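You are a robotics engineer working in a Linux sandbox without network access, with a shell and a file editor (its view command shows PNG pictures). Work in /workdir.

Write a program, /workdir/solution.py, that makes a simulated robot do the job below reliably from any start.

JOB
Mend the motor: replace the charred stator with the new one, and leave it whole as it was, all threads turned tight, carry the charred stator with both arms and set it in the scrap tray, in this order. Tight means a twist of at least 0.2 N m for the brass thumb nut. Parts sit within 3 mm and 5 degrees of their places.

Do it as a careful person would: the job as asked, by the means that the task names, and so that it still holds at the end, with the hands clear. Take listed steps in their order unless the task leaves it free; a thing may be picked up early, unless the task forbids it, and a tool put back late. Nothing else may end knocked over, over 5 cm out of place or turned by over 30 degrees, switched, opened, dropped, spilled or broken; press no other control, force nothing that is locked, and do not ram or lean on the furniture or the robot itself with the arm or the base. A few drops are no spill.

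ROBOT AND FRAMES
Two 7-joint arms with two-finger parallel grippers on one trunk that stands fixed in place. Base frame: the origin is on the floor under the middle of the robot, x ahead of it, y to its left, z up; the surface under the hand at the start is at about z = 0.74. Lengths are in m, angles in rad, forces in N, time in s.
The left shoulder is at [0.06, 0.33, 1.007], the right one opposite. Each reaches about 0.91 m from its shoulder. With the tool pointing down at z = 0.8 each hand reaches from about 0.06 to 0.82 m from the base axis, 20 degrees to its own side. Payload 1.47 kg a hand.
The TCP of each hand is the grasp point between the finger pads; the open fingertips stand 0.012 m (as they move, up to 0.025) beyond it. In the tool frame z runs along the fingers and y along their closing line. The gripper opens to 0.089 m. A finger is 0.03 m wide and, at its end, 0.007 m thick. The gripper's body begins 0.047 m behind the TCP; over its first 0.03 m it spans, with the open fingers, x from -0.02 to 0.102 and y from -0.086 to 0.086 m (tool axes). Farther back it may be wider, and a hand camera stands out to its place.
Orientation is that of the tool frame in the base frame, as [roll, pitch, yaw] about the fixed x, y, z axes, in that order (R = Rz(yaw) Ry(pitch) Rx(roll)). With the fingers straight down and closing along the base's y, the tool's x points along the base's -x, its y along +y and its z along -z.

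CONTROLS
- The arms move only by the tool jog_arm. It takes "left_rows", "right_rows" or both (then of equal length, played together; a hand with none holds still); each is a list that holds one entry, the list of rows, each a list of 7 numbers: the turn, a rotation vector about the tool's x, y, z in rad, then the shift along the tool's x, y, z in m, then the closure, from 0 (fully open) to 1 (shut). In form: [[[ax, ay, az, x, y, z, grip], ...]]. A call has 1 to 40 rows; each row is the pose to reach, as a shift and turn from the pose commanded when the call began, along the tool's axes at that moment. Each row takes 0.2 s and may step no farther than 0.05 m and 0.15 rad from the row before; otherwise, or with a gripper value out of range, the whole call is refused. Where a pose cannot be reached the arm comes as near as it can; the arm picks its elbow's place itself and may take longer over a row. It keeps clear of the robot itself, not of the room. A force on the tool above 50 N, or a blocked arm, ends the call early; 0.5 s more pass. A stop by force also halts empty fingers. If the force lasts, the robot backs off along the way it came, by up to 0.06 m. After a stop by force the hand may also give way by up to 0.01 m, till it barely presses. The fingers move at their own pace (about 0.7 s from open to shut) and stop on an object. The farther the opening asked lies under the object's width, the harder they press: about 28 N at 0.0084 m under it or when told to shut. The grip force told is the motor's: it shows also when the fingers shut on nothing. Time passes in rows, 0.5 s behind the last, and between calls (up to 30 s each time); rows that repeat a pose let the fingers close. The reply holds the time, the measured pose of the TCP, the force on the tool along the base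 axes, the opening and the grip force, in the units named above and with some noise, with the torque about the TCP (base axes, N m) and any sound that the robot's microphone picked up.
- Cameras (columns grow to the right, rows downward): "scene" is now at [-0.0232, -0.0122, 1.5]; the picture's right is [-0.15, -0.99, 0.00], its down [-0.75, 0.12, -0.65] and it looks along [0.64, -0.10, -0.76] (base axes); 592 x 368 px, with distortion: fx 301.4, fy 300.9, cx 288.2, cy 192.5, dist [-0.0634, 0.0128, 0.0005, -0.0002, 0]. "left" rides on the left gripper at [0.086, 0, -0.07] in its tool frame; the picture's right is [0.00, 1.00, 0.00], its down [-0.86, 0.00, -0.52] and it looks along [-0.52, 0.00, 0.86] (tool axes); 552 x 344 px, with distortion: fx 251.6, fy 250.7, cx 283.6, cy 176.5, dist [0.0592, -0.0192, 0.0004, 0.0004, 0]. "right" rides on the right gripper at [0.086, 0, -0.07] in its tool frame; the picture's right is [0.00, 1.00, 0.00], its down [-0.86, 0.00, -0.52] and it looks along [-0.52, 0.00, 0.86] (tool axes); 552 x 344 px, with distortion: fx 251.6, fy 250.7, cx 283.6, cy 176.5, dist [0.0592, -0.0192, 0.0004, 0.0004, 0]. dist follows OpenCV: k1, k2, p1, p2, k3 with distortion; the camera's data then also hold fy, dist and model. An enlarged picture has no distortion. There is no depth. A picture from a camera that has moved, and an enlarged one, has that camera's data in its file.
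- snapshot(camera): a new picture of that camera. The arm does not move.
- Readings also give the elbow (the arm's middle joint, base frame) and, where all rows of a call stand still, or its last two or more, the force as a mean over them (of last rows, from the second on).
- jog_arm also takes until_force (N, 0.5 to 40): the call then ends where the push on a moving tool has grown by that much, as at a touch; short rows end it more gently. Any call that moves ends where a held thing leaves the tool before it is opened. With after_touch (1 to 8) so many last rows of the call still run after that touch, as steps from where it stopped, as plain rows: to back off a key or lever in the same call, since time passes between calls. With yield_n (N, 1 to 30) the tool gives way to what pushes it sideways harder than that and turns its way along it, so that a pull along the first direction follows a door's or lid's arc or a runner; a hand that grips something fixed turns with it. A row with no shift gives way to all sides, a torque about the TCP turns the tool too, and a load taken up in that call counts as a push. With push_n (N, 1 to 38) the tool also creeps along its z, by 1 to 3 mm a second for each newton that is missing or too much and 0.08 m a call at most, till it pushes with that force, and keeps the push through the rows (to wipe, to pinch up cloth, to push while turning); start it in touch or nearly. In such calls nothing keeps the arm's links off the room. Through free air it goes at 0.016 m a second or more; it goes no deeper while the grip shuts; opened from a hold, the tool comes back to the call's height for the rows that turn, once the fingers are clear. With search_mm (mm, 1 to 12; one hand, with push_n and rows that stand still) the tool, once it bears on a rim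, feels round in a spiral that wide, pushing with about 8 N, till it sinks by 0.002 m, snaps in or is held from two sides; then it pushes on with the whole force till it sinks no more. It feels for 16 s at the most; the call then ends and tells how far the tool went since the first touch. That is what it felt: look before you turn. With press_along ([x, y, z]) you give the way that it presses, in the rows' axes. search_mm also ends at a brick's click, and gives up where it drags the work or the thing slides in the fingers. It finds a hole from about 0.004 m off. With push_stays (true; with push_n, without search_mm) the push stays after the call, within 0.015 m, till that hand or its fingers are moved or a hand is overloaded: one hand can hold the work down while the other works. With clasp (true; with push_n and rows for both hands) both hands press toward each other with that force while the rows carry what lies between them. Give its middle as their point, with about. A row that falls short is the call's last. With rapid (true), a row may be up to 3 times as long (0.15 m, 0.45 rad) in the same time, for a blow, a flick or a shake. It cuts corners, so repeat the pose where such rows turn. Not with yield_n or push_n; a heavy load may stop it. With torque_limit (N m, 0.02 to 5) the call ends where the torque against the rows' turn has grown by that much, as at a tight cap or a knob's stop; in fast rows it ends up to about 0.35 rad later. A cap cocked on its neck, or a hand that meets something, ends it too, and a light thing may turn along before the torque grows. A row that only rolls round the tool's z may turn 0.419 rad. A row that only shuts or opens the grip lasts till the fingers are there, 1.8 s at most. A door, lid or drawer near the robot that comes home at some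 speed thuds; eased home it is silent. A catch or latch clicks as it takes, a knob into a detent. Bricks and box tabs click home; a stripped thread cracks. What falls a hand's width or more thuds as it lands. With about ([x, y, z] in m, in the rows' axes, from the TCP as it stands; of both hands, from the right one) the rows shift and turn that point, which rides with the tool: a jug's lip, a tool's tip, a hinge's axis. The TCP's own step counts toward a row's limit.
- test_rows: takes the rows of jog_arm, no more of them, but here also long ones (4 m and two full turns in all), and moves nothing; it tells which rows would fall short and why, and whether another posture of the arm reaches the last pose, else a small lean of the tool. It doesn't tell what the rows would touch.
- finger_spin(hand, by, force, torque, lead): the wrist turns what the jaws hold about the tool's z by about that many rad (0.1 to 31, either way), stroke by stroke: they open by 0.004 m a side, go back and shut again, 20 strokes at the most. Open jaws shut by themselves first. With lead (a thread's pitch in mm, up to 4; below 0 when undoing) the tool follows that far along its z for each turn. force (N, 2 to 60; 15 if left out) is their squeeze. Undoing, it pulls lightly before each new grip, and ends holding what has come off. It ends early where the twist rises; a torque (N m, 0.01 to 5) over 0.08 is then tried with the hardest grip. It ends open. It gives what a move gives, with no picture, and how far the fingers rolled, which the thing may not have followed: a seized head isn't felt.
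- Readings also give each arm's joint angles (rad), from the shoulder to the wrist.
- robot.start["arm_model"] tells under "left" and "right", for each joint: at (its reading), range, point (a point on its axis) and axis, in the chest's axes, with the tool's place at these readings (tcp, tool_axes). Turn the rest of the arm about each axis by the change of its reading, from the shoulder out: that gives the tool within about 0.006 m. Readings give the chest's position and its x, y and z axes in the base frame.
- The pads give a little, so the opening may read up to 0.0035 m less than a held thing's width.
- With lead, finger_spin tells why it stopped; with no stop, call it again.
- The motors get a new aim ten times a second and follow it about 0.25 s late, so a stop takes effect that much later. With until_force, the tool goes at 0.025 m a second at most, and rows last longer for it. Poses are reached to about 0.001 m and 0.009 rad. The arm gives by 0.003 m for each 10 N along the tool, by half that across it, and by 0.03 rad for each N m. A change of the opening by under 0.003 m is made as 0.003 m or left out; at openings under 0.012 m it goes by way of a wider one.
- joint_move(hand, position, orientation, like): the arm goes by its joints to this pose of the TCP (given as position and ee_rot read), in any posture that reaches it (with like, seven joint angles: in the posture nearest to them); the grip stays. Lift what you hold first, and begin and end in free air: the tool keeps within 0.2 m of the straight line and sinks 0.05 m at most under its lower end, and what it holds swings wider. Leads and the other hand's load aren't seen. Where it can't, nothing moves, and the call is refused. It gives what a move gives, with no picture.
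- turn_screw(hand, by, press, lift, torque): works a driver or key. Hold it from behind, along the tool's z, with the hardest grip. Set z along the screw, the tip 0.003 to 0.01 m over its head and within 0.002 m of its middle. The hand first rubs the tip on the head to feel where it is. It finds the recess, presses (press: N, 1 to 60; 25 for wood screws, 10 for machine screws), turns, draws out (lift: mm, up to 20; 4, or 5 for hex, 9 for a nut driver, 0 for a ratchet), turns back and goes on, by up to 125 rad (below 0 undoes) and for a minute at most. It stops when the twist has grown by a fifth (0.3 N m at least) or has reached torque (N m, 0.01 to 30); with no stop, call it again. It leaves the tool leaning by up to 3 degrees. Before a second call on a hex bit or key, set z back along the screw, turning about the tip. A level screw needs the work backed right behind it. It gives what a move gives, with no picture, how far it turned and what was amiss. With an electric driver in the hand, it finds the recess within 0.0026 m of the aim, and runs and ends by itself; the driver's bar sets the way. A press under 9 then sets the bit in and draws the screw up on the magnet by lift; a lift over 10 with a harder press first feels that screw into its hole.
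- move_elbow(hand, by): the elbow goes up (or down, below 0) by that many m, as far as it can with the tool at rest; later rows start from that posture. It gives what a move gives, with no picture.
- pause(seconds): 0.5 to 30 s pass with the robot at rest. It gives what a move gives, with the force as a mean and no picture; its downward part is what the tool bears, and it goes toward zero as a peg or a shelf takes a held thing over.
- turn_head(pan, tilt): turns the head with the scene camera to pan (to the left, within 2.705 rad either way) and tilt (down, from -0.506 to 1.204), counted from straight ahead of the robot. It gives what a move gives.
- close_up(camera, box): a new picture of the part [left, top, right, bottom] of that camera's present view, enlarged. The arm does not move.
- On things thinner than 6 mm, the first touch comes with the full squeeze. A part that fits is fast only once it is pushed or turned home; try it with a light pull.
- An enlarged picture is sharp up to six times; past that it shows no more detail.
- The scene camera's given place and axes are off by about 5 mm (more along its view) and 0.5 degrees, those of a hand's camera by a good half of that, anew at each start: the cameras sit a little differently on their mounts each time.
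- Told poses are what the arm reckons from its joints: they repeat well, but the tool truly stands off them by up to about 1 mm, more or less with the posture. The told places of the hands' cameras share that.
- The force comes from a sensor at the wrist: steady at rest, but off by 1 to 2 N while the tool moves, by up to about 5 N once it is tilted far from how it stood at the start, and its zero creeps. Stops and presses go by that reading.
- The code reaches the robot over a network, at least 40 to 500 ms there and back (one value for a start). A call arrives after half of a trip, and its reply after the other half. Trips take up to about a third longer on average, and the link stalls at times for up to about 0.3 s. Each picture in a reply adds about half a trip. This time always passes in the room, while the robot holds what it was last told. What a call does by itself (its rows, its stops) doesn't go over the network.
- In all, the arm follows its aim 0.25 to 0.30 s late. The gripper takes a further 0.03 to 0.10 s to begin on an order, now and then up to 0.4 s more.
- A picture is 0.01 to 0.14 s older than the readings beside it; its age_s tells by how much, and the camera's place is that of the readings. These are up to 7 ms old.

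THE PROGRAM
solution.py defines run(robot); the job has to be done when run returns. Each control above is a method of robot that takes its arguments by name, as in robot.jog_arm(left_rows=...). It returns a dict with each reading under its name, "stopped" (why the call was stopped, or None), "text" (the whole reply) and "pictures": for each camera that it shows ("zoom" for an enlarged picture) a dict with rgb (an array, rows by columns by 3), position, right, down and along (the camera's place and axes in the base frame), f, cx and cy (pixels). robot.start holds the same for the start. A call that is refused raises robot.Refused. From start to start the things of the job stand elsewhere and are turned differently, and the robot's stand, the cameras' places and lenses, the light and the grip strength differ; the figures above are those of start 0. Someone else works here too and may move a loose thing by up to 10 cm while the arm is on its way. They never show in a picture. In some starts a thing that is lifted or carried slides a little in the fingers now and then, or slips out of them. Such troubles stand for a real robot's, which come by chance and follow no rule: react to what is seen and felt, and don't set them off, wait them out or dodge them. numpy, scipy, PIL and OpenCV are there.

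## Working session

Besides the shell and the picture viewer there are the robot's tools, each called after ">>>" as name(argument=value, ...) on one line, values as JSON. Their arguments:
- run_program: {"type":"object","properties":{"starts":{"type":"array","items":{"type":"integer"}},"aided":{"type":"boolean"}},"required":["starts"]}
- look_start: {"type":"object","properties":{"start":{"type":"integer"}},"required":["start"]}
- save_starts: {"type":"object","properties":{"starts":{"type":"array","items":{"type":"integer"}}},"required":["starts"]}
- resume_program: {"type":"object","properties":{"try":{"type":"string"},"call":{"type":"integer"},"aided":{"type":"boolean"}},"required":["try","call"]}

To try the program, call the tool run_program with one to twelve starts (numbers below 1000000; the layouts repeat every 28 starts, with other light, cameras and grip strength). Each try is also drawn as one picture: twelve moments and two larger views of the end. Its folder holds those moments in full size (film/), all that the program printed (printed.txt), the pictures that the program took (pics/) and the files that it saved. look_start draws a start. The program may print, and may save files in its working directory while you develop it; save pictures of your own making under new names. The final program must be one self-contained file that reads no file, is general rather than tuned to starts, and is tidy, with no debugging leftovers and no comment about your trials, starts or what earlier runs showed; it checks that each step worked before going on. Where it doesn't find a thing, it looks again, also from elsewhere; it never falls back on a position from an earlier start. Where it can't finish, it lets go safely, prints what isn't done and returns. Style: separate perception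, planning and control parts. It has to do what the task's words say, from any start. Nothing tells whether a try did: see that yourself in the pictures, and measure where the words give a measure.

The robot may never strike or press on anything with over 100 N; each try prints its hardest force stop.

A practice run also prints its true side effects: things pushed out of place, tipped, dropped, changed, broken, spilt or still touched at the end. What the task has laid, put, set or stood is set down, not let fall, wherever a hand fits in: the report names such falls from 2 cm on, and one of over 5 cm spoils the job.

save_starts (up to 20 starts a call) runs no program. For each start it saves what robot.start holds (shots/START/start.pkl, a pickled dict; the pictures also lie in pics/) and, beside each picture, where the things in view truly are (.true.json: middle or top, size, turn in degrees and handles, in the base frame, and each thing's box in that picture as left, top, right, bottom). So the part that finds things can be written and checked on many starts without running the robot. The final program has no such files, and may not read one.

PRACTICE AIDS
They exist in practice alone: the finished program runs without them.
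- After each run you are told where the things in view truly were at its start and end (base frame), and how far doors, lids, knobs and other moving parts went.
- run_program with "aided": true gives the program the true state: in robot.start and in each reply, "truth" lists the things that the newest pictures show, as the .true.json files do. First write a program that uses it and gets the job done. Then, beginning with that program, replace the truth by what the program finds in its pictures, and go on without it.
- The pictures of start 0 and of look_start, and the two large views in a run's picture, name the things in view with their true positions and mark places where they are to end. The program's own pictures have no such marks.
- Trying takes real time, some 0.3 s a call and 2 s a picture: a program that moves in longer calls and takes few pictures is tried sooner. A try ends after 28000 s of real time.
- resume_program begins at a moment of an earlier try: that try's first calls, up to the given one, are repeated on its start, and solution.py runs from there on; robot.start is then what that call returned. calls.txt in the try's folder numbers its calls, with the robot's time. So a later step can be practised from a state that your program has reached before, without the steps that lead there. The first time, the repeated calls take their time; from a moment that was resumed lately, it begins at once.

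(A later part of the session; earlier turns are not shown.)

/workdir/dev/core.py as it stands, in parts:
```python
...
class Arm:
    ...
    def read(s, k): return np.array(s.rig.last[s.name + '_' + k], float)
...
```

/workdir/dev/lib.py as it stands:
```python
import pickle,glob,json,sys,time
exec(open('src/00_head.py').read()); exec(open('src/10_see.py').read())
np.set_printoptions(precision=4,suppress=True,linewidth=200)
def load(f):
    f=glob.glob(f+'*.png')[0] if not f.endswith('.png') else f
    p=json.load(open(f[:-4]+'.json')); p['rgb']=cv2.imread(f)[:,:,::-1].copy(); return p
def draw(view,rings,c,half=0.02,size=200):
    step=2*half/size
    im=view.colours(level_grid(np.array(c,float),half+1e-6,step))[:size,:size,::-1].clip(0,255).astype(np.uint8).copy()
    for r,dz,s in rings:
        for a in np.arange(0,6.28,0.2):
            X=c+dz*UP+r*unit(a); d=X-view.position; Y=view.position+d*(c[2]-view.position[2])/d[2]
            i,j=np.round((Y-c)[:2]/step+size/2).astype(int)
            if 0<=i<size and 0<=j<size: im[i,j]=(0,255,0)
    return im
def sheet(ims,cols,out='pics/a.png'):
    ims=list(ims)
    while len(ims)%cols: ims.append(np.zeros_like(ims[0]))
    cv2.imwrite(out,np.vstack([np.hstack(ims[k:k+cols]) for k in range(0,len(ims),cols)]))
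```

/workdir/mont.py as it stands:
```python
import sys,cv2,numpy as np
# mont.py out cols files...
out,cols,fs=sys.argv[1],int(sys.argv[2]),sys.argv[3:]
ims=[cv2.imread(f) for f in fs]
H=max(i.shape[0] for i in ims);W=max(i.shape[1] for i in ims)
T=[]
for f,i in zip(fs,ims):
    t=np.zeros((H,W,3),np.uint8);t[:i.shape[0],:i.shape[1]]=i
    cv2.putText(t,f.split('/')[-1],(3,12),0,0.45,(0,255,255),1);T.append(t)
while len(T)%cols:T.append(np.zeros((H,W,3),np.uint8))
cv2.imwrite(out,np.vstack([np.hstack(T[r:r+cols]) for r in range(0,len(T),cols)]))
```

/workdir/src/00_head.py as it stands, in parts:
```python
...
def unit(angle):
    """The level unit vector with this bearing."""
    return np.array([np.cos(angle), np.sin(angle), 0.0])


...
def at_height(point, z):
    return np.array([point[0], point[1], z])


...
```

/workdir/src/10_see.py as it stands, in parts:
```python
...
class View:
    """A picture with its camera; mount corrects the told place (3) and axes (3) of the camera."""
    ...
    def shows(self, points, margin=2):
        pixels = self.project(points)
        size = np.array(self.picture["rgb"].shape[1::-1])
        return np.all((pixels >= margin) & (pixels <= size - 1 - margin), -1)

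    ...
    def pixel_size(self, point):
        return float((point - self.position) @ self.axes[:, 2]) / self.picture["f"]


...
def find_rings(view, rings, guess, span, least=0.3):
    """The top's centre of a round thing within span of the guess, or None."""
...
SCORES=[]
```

```bash
cd /workdir
cat dev/t_cal.py; python3 - <<'E'
import pickle
s=pickle.load(open('/workdir/shots/0/start.pkl','rb'))
for h in ('left','right'):
    m=s['arm_model'][h]
    print(h,[ (j['range']) for j in m['joints']] if 'joints' in m else m)
E
cat dev/f5.py | head -70
```

```text
exec(open('dev/lib.py').read())
V=pickle.load(open('runs/013_start7/views.pkl','rb'))
m7=np.array([0.701,-0.031,0])
obs=[]
for i in range(3,11):
    p=V[i][2]['pictures']['right']; v=View(p)
    G=[(SHAFT_END,at_height(m7,0.865))]+[(NUT,at_height(m7+0.088*unit(a),0.825)) for a in (0,2.094,-2.094)]
    o=[]
    for k,(R,g) in enumerate(G):
        c=find_rings(v,R,g,0.014,0.6)
        if c is not None: o.append((k,v.project(c)))
    obs.append((p,o))
def pts(q): return [np.r_[q[:2],0.865]+[q[3],q[4],0]]+[np.r_[q[:2],0.825]+0.088*unit(q[2]+a) for a in (0,2.0944,-2.0944)]
def solve(idx,fs=False):
    def res(x):
        P=pts(x[6:11]); r=[]
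        for i in idx:
            p,o=obs[i]; p=dict(p); p['f']*=1+x[11]; p['fy']*=1+x[11]; v=View(p,x[:6])
            for k,u in o: r+=list((v.project(P[k])-u)/0.3)
        return np.r_[r,x[:3]/0.003,x[3:6]/0.006,x[9:11]/0.0003,x[11]/(0.01 if fs else 1e-6)]
    s=least_squares(res,np.r_[np.zeros(6),m7[:2],0,0,0,0],x_scale=0.001)
    print(idx,np.round(s.x*1000,2),'rms px',round(0.3*np.sqrt(np.mean(s.fun[:-9]**2)),2)); return s
solve([0,1,2,3]); solve([0,1,2,3],True); solve([0,2,3]); solve([0,2]); solve([1,3]); solve([5,6,7]); s=solve(list(range(8)))
for p,o in obs:
    v=View(p,s.x[:6]); P=pts(s.x[6:11])
    print([np.round((find_rings(v,SHAFT_END if k==0 else NUT,P[k],0.005)-P[k])[:2]*1000,2) for k,_ in o])
left {'at': [0.48241, -0.07784, 0.05096, 1.92981, 0.00436, 1.28962, -2.60979], 'range': [[-3.05433, 3.05433], [-2.02458, 2.05949], [-3.05433, 3.05433], [-0.05236, 3.15905], [-3.05433, 3.05433], [-1.65806, 3.10669], [-3.05433, 3.05433]], 'point': [[0.06, 0.33, 0.0], [0.06, 0.33, 0.0], [0.0398, 0.3406, 0.2921], [0.0849, 0.3139, 0.2962], [0.3868, 0.1358, 0.2756], [0.3868, 0.1358, 0.2756], [0.4523, 0.0973, 0.1786]], 'axis': [[0.0, 0.0, -1.0], [0.4639, 0.8859, 0.0], [0.0689, -0.0361, -0.997], [0.5083, 0.8612, 0.004], [-0.8279, 0.4874, 0.2776], [0.5073, 0.8618, -0.0002], [0.0002, 0.0002, 1.0]], 'slides': [False, False, False, False, False, False, False], 'tcp': [0.4523, 0.0972, 0.0288], 'tool_axes': [[-1.0, 0.0002, 0.0002], [0.0002, 1.0, -0.0002], [-0.0002, -0.0002, -1.0]]}
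right {'at': [1.32942, -0.66811, -0.76219, 2.15897, -0.44331, 1.50744, -2.42531], 'range': [[-3.05433, 3.05433], [-2.02458, 2.05949], [-3.05433, 3.05433], [-0.05236, 3.15905], [-3.05433, 3.05433], [-1.65806, 3.10669], [-3.05433, 3.05433]], 'point': [[0.06, -0.33, 0.0], [0.06, -0.33, 0.0], [0.0166, -0.5062, 0.23], [0.0589, -0.486, 0.2535], [0.3419, -0.2837, 0.3019], [0.3419, -0.2837, 0.3019], [0.3993, -0.2339, 0.2049]], 'axis': [[0.0, 0.0, 1.0], [-0.971, 0.239, 0.0], [-0.1481, -0.6015, 0.785], [-0.5728, 0.6992, 0.4278], [0.7529, 0.6552, -0.0629], [-0.6565, 0.7543, -0.0004], [0.0006, 0.0, -1.0]], 'slides': [False, False, False, False, False, False, False], 'tcp': [0.3994, -0.2339, 0.0551], 'tool_axes': [[-1.0, 0.0002, -0.0006], [0.0002, 1.0, 0.0], [0.0006, 0.0, -1.0]]}
def run(robot):
    g=Rig(robot); a=g.right; m=np.array([0.605,-0.08,0])
    g.play({a:a.line(Pose([0.5,-0.2,1.0],0.3)),g.left:g.left.line(Pose([0.42,0.36,1.0],0.0))})
    top=m+0.088*unit(-2.0944)+0.825*UP; az=bearing('right',top); lean=0
    P=lambda h,dz=0:pinch(top+dz*UP,0.018,0.0245,h,lean)
    def yaw():
        r=robot.snapshot(camera='right'); t=min((t for t in r['truth'] if 'nut' in t['name']),key=lambda t:np.linalg.norm(t['centre']-top)); return t['yaw']
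    a.go(P(az,0.08),width=0.04); a.go(P(az),0.02); a.settle(); a.jaws(0)
    D=[]
    for hs in (np.arange(0.05,0.41,0.05),np.arange(0.35,-1.5,-0.03),np.arange(-1.45,-0.6,0.05)):
        for k,h in enumerate(hs):
            a.go(P(az+h)); y=yaw() if k%3==0 else None
            D.append((h,a.read('moment')[2],y,a.read('gripper_width'),(Rot.from_matrix(a.R@a.aim.R.T).as_rotvec())[2]))
    pickle.dump(D,open('D.pkl','wb'))
```

```bash
cd /workdir; ls runs/008_start0/pics runs/013_start7/pics runs/014_start7/pics runs/015_start7/pics | grep -v json | tr '\n' ' '; grep -h -o "stopped in row[^|]*" runs/*/printed.txt | cut -c1-230 | sed 's/[0-9.]\+/N/g' | sort | uniq -c | sort -rn | head -12; grep -h -i -E "short|reach" runs/*/printed.txt | cut -c1-400 | head -5
```

```text
runs/008_start0/pics: 211_right.png 216_right.png 217_zoom.png 224_right.png 235_right.png 237_zoom.png 244_right.png 247_right.png 248_zoom.png 256_right.png 261_right.png 264_right.png  runs/013_start7/pics: 000_left.png 000_right.png 000_scene.png 003_right.png 016_right.png 020_right.png 022_right.png 025_right.png 029_right.png 032_right.png 036_right.png 038_right.png 041_right.png 045_right.png 047_right.png 050_left.png 052_left.png 054_left.png 065_left.png 067_scene.png 069_scene.png  runs/014_start7/pics: 000_left.png 000_right.png 000_scene.png 004_right.png 109_right.png 110_zoom.png  runs/015_start7/pics: 151_right.png 162_right.png 226_right.png       9 stopped in row N (right hand): the force on the tool changed by as much as was asked; the commanded pose now l 
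      3 stopped in row N (right hand): the force on the tool changed by as muc 
      2 stopped in row N (right hand): the force on the tool changed by as much as was asked; the commanded pose now lies on the row's line, as far along as the tool got
      2 stopped in row N (left hand): the force on the tool changed by as much as was asked; the commanded pose now l 
      1 stopped in row N (right hand): the torque grew by the amount asked; the commanded pose is now the measured one [-N -N -N] [-N  N  N] (-N, [N, -N, N])
      1 stopped in row N (right hand): the torque grew by the amount asked; the commanded pose is now the measured one [-N -N -N] [ N  -N  N] (-N, [N, -N, N])
      1 stopped in row N (right hand): the torque grew by the amount asked; the commanded pose is now the measured one [-N -N -N ] [-N -N -N] (-N, [N, -N, N])
      1 stopped in row N (right hand): the torque grew by the amount asked; the commanded pose is now the measured one [-N  N -N] [N N N ] (-N, [N, -N, N])
      1 stopped in row N (right hand): the torque grew by the amount asked; the commanded pose is now the measured one [ N -N -N] [-N  N   N] (-N, [N, -N, N])
      1 stopped in row N (right hand): the held thing left the tool; the commanded pose is now the measured one 
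      1 stopped in row N (right hand): the held thing left the tool; the comma 
      1 stopped in row N (right hand): the force on the tool passed its limit at N N (the readings are from after the 
0 right hand would fall short: row 1 (row 1: the arm is stretched; short by 0.095 m and 0.0 rad; no clear posture reaches the last pose from here) dict_keys(['stopped', 'text', 'right hand would fall short', 'truth', 'pictures'])
-0.1 right hand would fall short: row 1 (row 1: the arm is stretched; short by 0.067 m and 0.017 rad; no clear posture reaches the last pose from here; it does with the tool turned by [0.367, -0.367, 0.035] rad about the base axes) dict_keys(['stopped', 'text', 'right hand would fall short', 'truth', 'pictures'])
-0.2 right hand would fall short: row 1 (row 1: the arm is stretched; short by 0.039 m and 0.017 rad; no clear posture reaches the last pose from here; it does with the tool turned by [0.367, -0.367, 0.07] rad about the base axes) dict_keys(['stopped', 'text', 'right hand would fall short', 'truth', 'pictures'])
-0.3 right hand would fall short: row 1 (row 1: the arm is stretched; short by 0.005 m and 0.0 rad; no clear posture reaches the last pose from here; it does with the tool turned by [0.349, -0.367, 0.105] rad about the base axes) dict_keys(['stopped', 'text', 'right hand would fall short', 'truth', 'pictures'])
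-0.4 every row is in reach dict_keys(['stopped', 'text', 'every row is in reach', 'truth', 'pictures'])
```

```bash
cd /workdir; for f in f1 f3 f4; do echo "## $f"; cat dev/$f.py; done; for d in 016_start7 017_start7; do echo $d; tail -22 runs/$d/printed.txt | cut -c1-200; done
```

```text
## f1
def sweep(top,lean,h0,h1,w,lead):
    n=int(np.ceil(abs(h1-h0)/(0.14 if lean else 0.41)))
    return [(pinch(top+UP*lead*(h1-h0)*k/n/(2*np.pi),0.018,0.0245,h0+(h1-h0)*k/n,lean),w) for k in range(1,n+1)]
def run(robot):
    g=Rig(robot); a=g.right; m=np.array([0.705,-0.03,0])
    g.play({a:a.line(Pose([0.55,-0.2,1.0],0.3)),g.left:g.left.line(Pose([0.42,0.36,1.0],0.0))}); a.show(); g.left.show()
    top=m+0.088*unit(0)+0.825*UP; lean=0.65; az=bearing('right',top); al=0.85
    a.go(pinch(top+0.08*UP,0.018,0.0245,az,lean),width=0.04); a.show('hover'); truth(g,'right','nut')
    a.go(pinch(top+0.03*UP,0.018,0.0245,az,lean),0.02);
    a.go(pinch(top,0.018,0.0245,az,lean),0.01); a.show('down'); a.settle(); a.rest(); a.show('settled')
    a.jaws(0); a.rest(); a.show('grip')
    for d in ([0,0.001,0],[0,-0.002,0],[0,0.001,0],[0.001,0,0],[-0.002,0,0],[0.001,0,0],[0,0,0.001],[0,0,-0.001]):
        a.by(d); a.rest(); a.show('stiff')
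    a.jaws(0.034)
    a.play(sweep(top,lean,az,az-al,0.034,0)); a.show('back')
    turned=0
    for k in range(24):
        z=top+UP*0.001*turned/(2*np.pi)
        p=sweep(z,lean,az-al,az+al,0,0.001)
        a.play([(a.aim,0)]+p+p[-1:]*2); turned+=2*al
        if k<3 or k%4==3: a.show(f's{k}')
        z=top+UP*0.001*turned/(2*np.pi)
        if k>=20:
            keep=a.aim
            st=a.by([0,0,0.004],0.001,until_force=4); a.show('pull')
            if not st: break
            a.go(keep)
        a.play([(a.aim,0.034)]+sweep(z,lean,az+al,az-al,0.034,0))
        if k<2: a.show('back')
    a.by([0,0,0.03],0.01); a.show('up')
    z=z+0.034*UP
    a.play(sweep(z,lean,az+al,az,0,0)); a.show('mid'); print(z,turned)
    truth(g,'right','nut'); robot.close_up(camera='right',box=[190,120,380,330])
## f3
def run(robot):
    g=Rig(robot); a=g.right; m=np.array([0.705,-0.03,0])
    g.play({a:a.line(Pose([0.55,-0.2,1.0],0.3)),g.left:g.left.line(Pose([0.42,0.36,1.0],0.0))})
    for ang,lean in ((0,0.65),(-2.0944,0)):
        top=m+0.088*unit(ang)+0.825*UP; az=bearing('right',top)
        P=lambda h,dz=0:pinch(top+dz*UP,0.018,0.0245,h,lean)
        a.go(P(az+0.4,0.08),width=0.04); a.go(P(az+0.4),0.02); a.settle(); a.rest(); a.show('open')
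        a.jaws(0); a.rest(); a.show('grip')
        for h in (0.37,0.34,0.3,0.2,0.1,0,-0.2,-0.4):
            a.go(P(az+h),hold=0); a.show(f'{h}')
        a.rest(5); a.show('rest')
        truth(g,'right','nut')
        for h in (-0.35,-0.3,-0.2,-0.1,0,0.2):
            a.go(P(az+h),hold=0); a.show(f'{h}')
        truth(g,'right','nut')
        a.jaws(0.04); a.by([0,0,0.08],0.03)
    a.go(P(az+0.4),0.02); a.settle()
    g.last=robot.finger_spin(hand='right',by=3,torque=0.4,lead=1.0); print(g.last['text'].split('\n')[0:1],{k:v for k,v in g.last.items() if not k.startswith(('left','text','chest','pictures','truth'))})
    truth(g,'right','nut')
## f4
def run(robot):
    g=Rig(robot); a=g.right; m=np.array([0.705,-0.03,0])
    g.play({a:a.line(Pose([0.55,-0.2,1.0],0.3)),g.left:g.left.line(Pose([0.42,0.36,1.0],0.0))})
    for ang,lean in ((0,0.65),(-2.0944,0)):
        top=m+0.088*unit(ang)+0.825*UP+[-0.0003,0.0004,0]; az=bearing('right',top)
        P=lambda h,dz=0:pinch(top+dz*UP,0.018,0.0245,h,lean)
        def S(h0,h1,st,w):
            n=int(np.ceil(abs(h1-h0)/st)); return [(P(az+h0+(h1-h0)*k/n),w) for k in range(1,n+1)]
        def yaw():
            r=robot.snapshot(camera='right'); t=min((t for t in r['truth'] if 'nut' in t['name']),key=lambda t:np.linalg.norm(t['centre']-top)); return t['yaw'],t['centre']
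        a.go(P(az+0.8,0.08),width=0.04); a.go(P(az+0.8),0.02); a.settle()
        for st,kw in ((0.05,dict(torque_limit=0.2)),(0.05,dict(torque_limit=0.24)),(0.14,dict(torque_limit=0.28)),(0.14,{}),(0.27,dict(rapid=True)),(0.41,dict(rapid=True)),(0.41,dict(rapid=True))):
            a.jaws(0); a.play(S(0.8,-0.8,st,0),**kw); h=a.aim.heading-az
            print(lean,st,kw,round(h,2),g.last['stopped'],a.read('moment'),a.force,yaw())
            a.play([(a.aim,0.034)]+S(h,0.8,0.14,0.034))
        a.jaws(0)
        for h in np.arange(0.82,0.99,0.04):
            a.go(P(az+h)); M=np.mean([robot.pause(seconds=0.5)['right_moment'] for _ in range(2)],0); print('  undo',round(h,2),np.round(M,2),yaw()[0])
        a.jaws(0.04); a.by([0,0,0.08],0.03)
016_start7
   T [('brass th', [0.793, -0.03, 0.811], -76.0, 0), ('brass th', [0.661, 0.046, 0.811], -90.0, 0), ('brass th', [0.661, -0.105, 0.811], -90.0, 0)]
open r t38 p 660.2 -105.7 831.2 e -0.8 0.5 -0.8 r -1 -1 -1 F 0.1 0.1 -0.0 M -0.01 -0.01 0.01 w 40.0 g 0 J7 -0.68  
grip r t40 p 660.3 -106.1 831.4 e -0.7 0.1 -0.6 r -3 -2 8 F -0.1 0.2 0.0 M -0.05 -0.02 0.00 w 24.4 g 21 J7 -0.68  
0.37 r t41 p 660.3 -106.0 831.4 e -0.7 0.2 -0.6 r -3 0 10 F -0.2 0.2 0.3 M -0.03 0.02 0.11 w 24.4 g 21 J7 -0.66  
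0.34 r t42 p 660.3 -106.0 831.4 e -0.7 0.2 -0.6 r -3 1 5 F -0.2 0.3 0.1 M 0.00 0.02 0.09 w 24.4 g 21 J7 -0.62  
0.3 r t42 p 660.2 -106.0 831.3 e -0.8 0.2 -0.7 r -2 1 9 F -0.1 0.4 -0.2 M -0.03 0.00 0.15 w 24.4 g 21 J7 -0.59  
0.2 r t43 p 659.5 -106.3 831.3 e -1.5 -0.1 -0.7 r -2 7 13 F -3.8 -1.2 1.7 M 0.01 0.08 0.24 w 24.8 g 21 J7 -0.50  
0.1 r t44 p 659.4 -106.0 832.2 e -1.6 0.2 0.2 r 1 0 10 F -3.1 -1.0 2.4 M -0.01 0.05 0.12 w 24.8 g 21 J7 -0.40  
0 r t45 p 660.4 -105.5 832.3 e -0.6 0.7 0.3 r 1 2 7 F -1.5 0.3 2.8 M 0.00 0.06 0.05 w 24.4 g 21 J7 -0.30  
-0.2 r t46 p 660.0 -105.4 832.3 e -1.0 0.8 0.3 r 1 1 10 F -0.8 2.3 2.7 M 0.01 0.02 0.14 w 23.6 g 21 J7 -0.13  
-0.4 r t47 p 659.9 -105.2 832.3 e -1.1 1.0 0.3 r 1 2 16 F -2.6 2.0 2.9 M 0.15 0.01 0.30 w 24.0 g 21 J7 0.05  
rest r t49 p 659.9 -105.2 832.3 e -1.1 1.0 0.3 r -0 4 13 F -2.7 2.0 3.3 M 0.00 0.14 0.21 w 24.0 g 21 J7 0.06  
   T [('brass th', [0.792, -0.03, 0.811], -76.0, 0), ('brass th', [0.661, 0.046, 0.811], -90.0, 0), ('brass th', [0.661, -0.105, 0.811], -107.0, 0)]
-0.35 r t50 p 660.3 -105.3 832.3 e -0.7 0.9 0.3 r 2 3 -1 F -1.7 2.8 3.1 M 0.04 -0.01 -0.15 w 23.6 g 21 J7 0.02  
-0.3 r t50 p 660.6 -105.3 832.3 e -0.4 0.9 0.3 r 3 2 -7 F 0.2 3.3 3.9 M 0.02 0.03 -0.23 w 23.6 g 20 J7 -0.02  
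-0.2 r t51 p 660.7 -105.3 832.3 e -0.3 0.9 0.3 r 4 1 -1 F 0.1 3.0 2.4 M -0.01 0.00 -0.15 w 24.0 g 21 J7 -0.12  
-0.1 r t52 p 660.7 -105.4 832.3 e -0.3 0.8 0.3 r 2 -2 -1 F 0.0 3.3 2.4 M -0.04 -0.02 -0.10 w 24.0 g 21 J7 -0.21  
0 r t53 p 660.7 -105.4 832.3 e -0.3 0.8 0.3 r 2 -1 5 F 0.4 3.0 2.6 M 0.00 0.04 -0.06 w 24.0 g 21 J7 -0.30  
0.2 r t54 p 660.7 -105.5 832.4 e -0.3 0.7 0.4 r 3 -2 1 F 0.6 2.8 2.4 M 0.17 0.08 -0.01 w 24.0 g 21 J7 -0.50  
   T [('brass th', [0.792, -0.03, 0.811], -76.0, 0), ('brass th', [0.661, 0.046, 0.811], -90.0, 0), ('brass th', [0.661, -0.105, 0.811], -78.0, 0)]
['t: 69.3'] {'stopped': None, 't': 69.3, 'right_position': [0.6615, -0.1056, 0.8321], 'right_ee_rot': [-3.14, 0.002, -2.239], 'right_force': [0.4, 0.2, 0.1], 'right_mean force': [0.43, 0.08, -0.08], '
   T [('brass th', [0.793, -0.03, 0.811], -76.0, 0), ('brass th', [0.661, 0.046, 0.811], -90.0, 0), ('brass th', [0.661, -0.106, 0.811], -111.0, 0)]
017_start7
0.65 0.14 {'torque_limit': 0.28} -0.8 None [-0.02 -0.05  0.1 ] [ 2.2 -0.9  0. ] (-105.0, [0.792, -0.03, 0.811])
0.65 0.14 {} -0.8 None [-0.09  0.04  0.01] [-3. -1.  0.] (-106.0, [0.792, -0.03, 0.811])
0.65 0.27 {'rapid': True} -0.8 None [0.07 0.01 0.07] [ 2.  -1.1 -0.1] (-107.0, [0.792, -0.03, 0.811])
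0.65 0.41 {'rapid': True} -0.8 None [-0.02 -0.01  0.04] [-1.3 -2.7 -2.1] (-108.0, [0.792, -0.031, 0.811])
0.65 0.41 {'rapid': True} -0.8 None [-0.06 -0.1   0.06] [ 1.6 -1.7 -0.1] (-108.0, [0.792, -0.031, 0.811])
  undo 0.82 [0.06 0.04 0.04] -108.0
  undo 0.86 [-0.06 -0.15 -0.09] -108.0
  undo 0.9 [-0.02 -0.   -0.1 ] -108.0
  undo 0.94 [-0.02  0.08 -0.06] -107.0
  undo 0.98 [-0.01 -0.04 -0.16] -105.0
0 0.05 {'torque_limit': 0.2} 0.44 stopped in row 8 (right hand): the torque grew by the amount asked; the commanded pose is now the measured one [-0.04  0.03 -0.12] [0.2 0.5 0. ] (-99.0, [0.66, -0.105
0 0.05 {'torque_limit': 0.24} 0.35 stopped in row 10 (right hand): the torque grew by the amount asked; the commanded pose is now the measured one [ 0.01 -0.01 -0.17] [-0.2  1.   0.1] (-102.0, [0.66, 
0 0.14 {'torque_limit': 0.28} 0.3 stopped in row 6 (right hand): the torque grew by the amount asked; the commanded pose is now the measured one [-0.02 -0.04 -0.13] [-0.1  0.4  0.4] (-106.0, [0.66, -0
0 0.14 {} -0.8 None [ 0.01 -0.05  0.1 ] [-1.   2.6  0.4] (-111.0, [0.66, -0.106, 0.811])
0 0.27 {'rapid': True} -0.8 None [-0.04 -0.01  0.12] [1.5 2.9 0. ] (-113.0, [0.66, -0.106, 0.811])
0 0.41 {'rapid': True} -0.8 None [0.05 0.01 0.09] [0.5 2.3 0.4] (-113.0, [0.661, -0.106, 0.811])
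0 0.41 {'rapid': True} -0.8 None [-0.02  0.02  0.12] [0.3 2.1 0.3] (-114.0, [0.661, -0.106, 0.811])
  undo 0.82 [-0.03  0.08 -0.04] -114.0
  undo 0.86 [-0.04 -0.08 -0.09] -113.0
  undo 0.9 [ 0.02 -0.04 -0.09] -113.0
  undo 0.94 [ 0.04 -0.04 -0.06] -112.0
  undo 0.98 [-0.02 -0.04 -0.04] -112.0
```

```bash
cd /workdir; ls runs/00[5678]_start0/pics/*.png | tr '\n' ' '; python3 mont.py pics/a.png 4 $(ls runs/007_start0/pics/*.png | head -12) $(ls runs/008_start0/pics/*.png | head -4); python3 -c "
import cv2; a=cv2.imread('/workdir/pics/a.png'); print(a.shape); s=1400/a.shape[1]; cv2.imwrite('/workdir/pics/a.png',cv2.resize(a,None,fx=s,fy=s,interpolation=cv2.INTER_AREA))"; cat runs/008_start0/pics/217_zoom.json | tr -d ' \n'; tail -12 runs/015_start7/printed.txt | cut -c1-150
```

```text
runs/005_start0/pics/000_left.png runs/005_start0/pics/000_right.png runs/005_start0/pics/000_scene.png runs/005_start0/pics/005_right.png runs/005_start0/pics/008_right.png runs/005_start0/pics/011_right.png runs/005_start0/pics/014_right.png runs/005_start0/pics/017_right.png runs/006_start0/pics/000_left.png runs/006_start0/pics/000_right.png runs/006_start0/pics/000_scene.png runs/006_start0/pics/036_right.png runs/006_start0/pics/065_right.png runs/006_start0/pics/073_right.png runs/006_start0/pics/081_right.png runs/006_start0/pics/124_right.png runs/006_start0/pics/131_right.png runs/006_start0/pics/172_right.png runs/006_start0/pics/178_right.png runs/007_start0/pics/179_right.png runs/007_start0/pics/184_left.png runs/007_start0/pics/187_left.png runs/007_start0/pics/195_left.png runs/007_start0/pics/197_scene.png runs/007_start0/pics/198_zoom.png runs/007_start0/pics/199_zoom.png runs/007_start0/pics/201_right.png runs/007_start0/pics/202_zoom.png runs/007_start0/pics/204_right.png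 runs/007_start0/pics/205_zoom.png runs/007_start0/pics/207_right.png runs/007_start0/pics/208_zoom.png runs/008_start0/pics/211_right.png runs/008_start0/pics/216_right.png runs/008_start0/pics/217_zoom.png runs/008_start0/pics/224_right.png runs/008_start0/pics/235_right.png runs/008_start0/pics/237_zoom.png runs/008_start0/pics/244_right.png runs/008_start0/pics/247_right.png runs/008_start0/pics/248_zoom.png runs/008_start0/pics/256_right.png runs/008_start0/pics/261_right.png runs/008_start0/pics/264_right.png (1492, 2368, 3)
{"position":[0.5191,-0.0803,0.9855],"right":[-0.0002,1.0,-0.0052],"down":[0.856,0.0029,0.517],"along":[0.517,-0.0044,-0.856],"f":671.5,"cx":272.4,"cy":124.3,"age_s":0.082}s20 34.8 r t429 p 788.2 -31.0 837.1 e 1.8 -4.3 1.2 r -2 -0 -5 F 1.4 -4.3 0.5 M -0.06 -0.04 -0.01 w 24.4 g 20 J7 1.08  
s21 36.5 r t437 p 788.2 -31.1 836.7 e 1.8 -4.4 1.0 r -4 -5 -7 F 3.0 -3.2 -0.0 M -0.04 0.02 -0.02 w 24.0 g 21 J7 1.09  
s22 38.2 r t445 p 787.8 -30.8 836.2 e 1.4 -4.1 0.8 r -0 -1 -4 F 2.9 -3.0 0.1 M 0.01 -0.03 0.01 w 24.8 g 21 J7 1.08  
s23 40.0 r t453 p 787.7 -30.7 836.6 e 1.3 -4.0 1.5 r -2 -0 -7 F 1.9 -2.7 0.2 M -0.02 0.05 -0.01 w 24.8 g 21 J7 1.09  
s24 41.7 r t463 p 786.9 -30.3 835.9 e 0.5 -3.6 1.0 r -5 -4 -2 F 2.4 -2.5 -0.0 M -0.07 0.03 0.10 w 24.8 g 20 J7 1.09  
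s25 43.4 r t471 p 787.5 -31.0 835.7 e 1.1 -4.3 1.1 r -9 1 3 F 1.8 -3.8 -0.1 M -0.15 0.03 0.08 w 24.8 g 21 J7 1.08  
s26 45.1 r t481 p 787.6 -32.2 835.6 e 1.2 -5.5 1.3 r -7 2 -1 F 1.4 -4.6 -0.1 M -0.17 0.00 0.10 w 24.8 g 21 J7 1.09  
s27 46.8 r t490 p 788.2 -32.7 835.6 e 1.8 -6.0 1.6 r -8 -1 -3 F 2.1 -5.7 0.6 M -0.08 -0.01 0.11 w 24.8 g 21 J7 1.09  
s28 48.5 r t500 p 787.6 -32.2 835.2 e 1.2 -5.5 1.4 r -11 -0 -0 F 0.3 -5.5 0.7 M -0.16 0.04 0.05 w 24.4 g 21 J7 1.09  
s29 50.2 r t510 p 787.8 -32.5 834.8 e 1.4 -5.8 1.3 r -11 -3 0 F 0.9 -4.5 -0.1 M -0.19 -0.04 0.11 w 24.4 g 21 J7 1.09  
held r t515 p 790.1 -36.4 836.2 e -0.5 0.6 2.7 r -3 -4 -5 F 0.5 -0.5 1.8 M 0.03 0.02 0.00 w 33.2 g 0 J7 -1.04  
   T [('brass th', [0.791, -0.034, 0.811], 127.0, 0), ('brass th', [0.661, 0.045, 0.811], -91.0, 0), ('brass th', [0.657, -0.106, 0.811], -91.0, 0)]
```

View /workdir/pics/a.png

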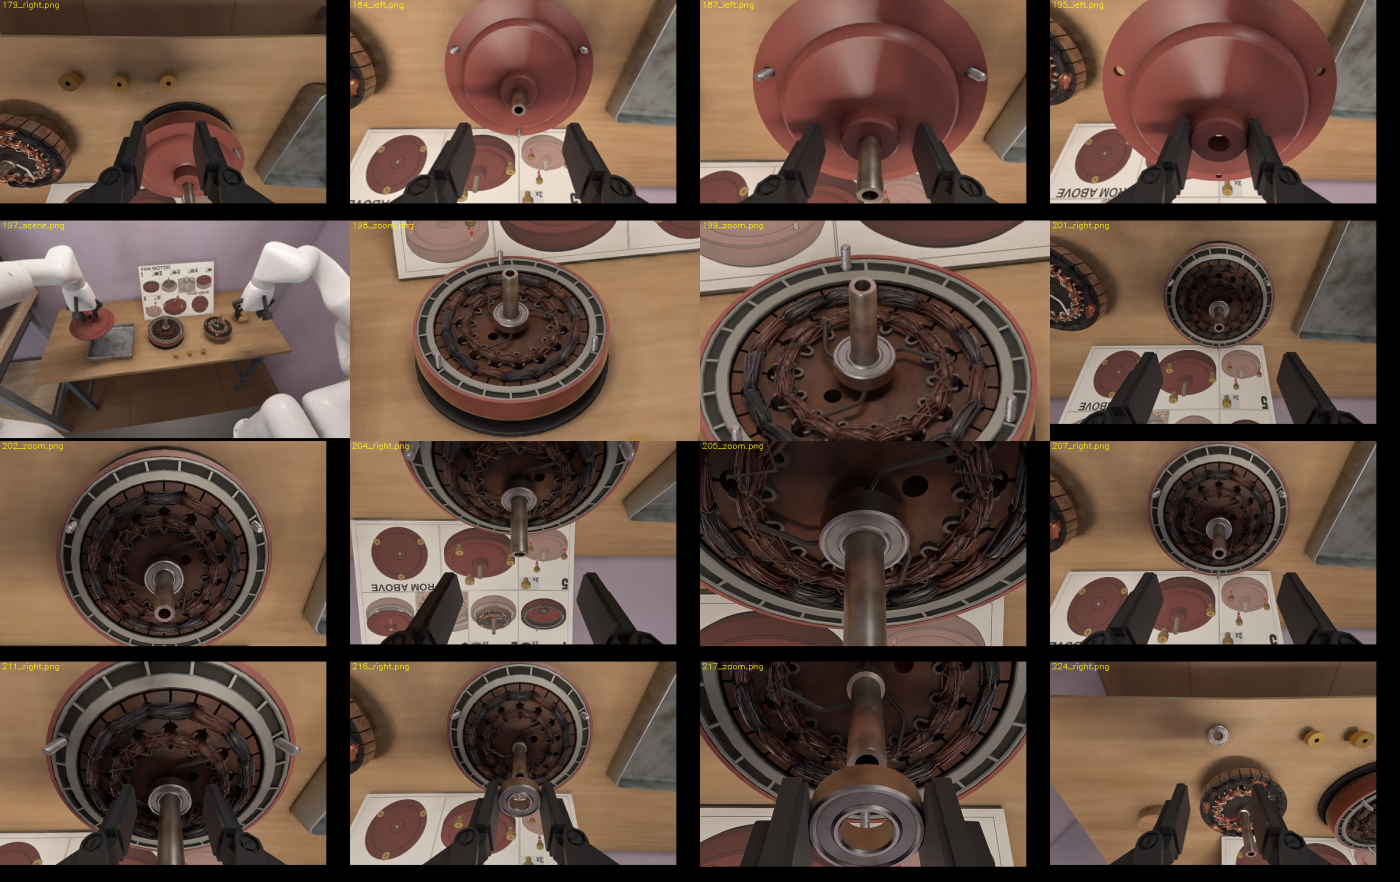

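```bash
cd /workdir; cat > dev/t_stud.py <<'E'
exec(open('dev/lib.py').read())
m=np.array([0.605,-0.08,0]); ims=[]
STUD=((0.003,0,0),)
for f in ('007_start0/pics/184','007_start0/pics/187','007_start0/pics/202','007_start0/pics/207','008_start0/pics/211','008_start0/pics/247','008_start0/pics/248'):
    v=View(load('runs/'+f))
    for a in (0,2.094,-2.094):
        g=at_height(m+0.088*unit(a),0.811)
        if not v.shows(g): continue
        c=find_rings(v,STUD,g,0.006,0.0); print(f[-3:],a,round(SCORES[-1],2),np.round((c-g)*1000,1),round(v.pixel_size(g)*1000,2))
        ims.append(draw(v,STUD,c,0.012,150))
sheet(ims,8)
E
python3 dev/t_stud.py; grep -n "pinch\|hub\|0.829" dev/e6.py dev/e7.py | head -12
```

```text
184 0 0.27 [-5.3  5.9  0. ] 0.97
184 2.094 0.62 [-5.7 -1.   0. ] 0.7
184 -2.094 0.53 [-4.7  0.7 -0. ] 0.7
187 0 0.67 [-5.5  4.7 -0. ] 0.69
187 2.094 0.47 [-4.4 -0.1  0. ] 0.42
187 -2.094 0.44 [-4.6 -0.4  0. ] 0.42
202 2.094 0.47 [4.8 0.6 0. ] 0.47
202 -2.094 0.54 [-1.9  0.7  0. ] 0.47
207 0 0.53 [-2.3  0.6  0. ] 0.97
207 2.094 0.43 [ 3.8 -1.6  0. ] 0.7
207 -2.094 0.5 [-1.2  1.9  0. ] 0.7
211 2.094 0.39 [ 4.6 -6.1 -0. ] 0.37
211 -2.094 0.41 [-0.8  1.4  0. ] 0.37
247 0 0.44 [-0.2  0.8 -0. ] 1.12
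247 2.094 0.53 [ 5.6 -1.1  0. ] 0.85
247 -2.094 0.52 [ 1.7 -0.1 -0. ] 0.85
248 2.094 0.56 [-0.3 -1.9  0. ] 0.39
248 -2.094 0.57 [-2.5  4.8 -0. ] 0.39
dev/e7.py:1:def pinch(c,z,psi,th,back=0.025):
dev/e7.py:6:    pr,Rr=pinch(c,top-0.020,psi,np.radians(45)); pl,Rl=pinch(c,top-0.064,psi+np.pi,np.radians(30))
```

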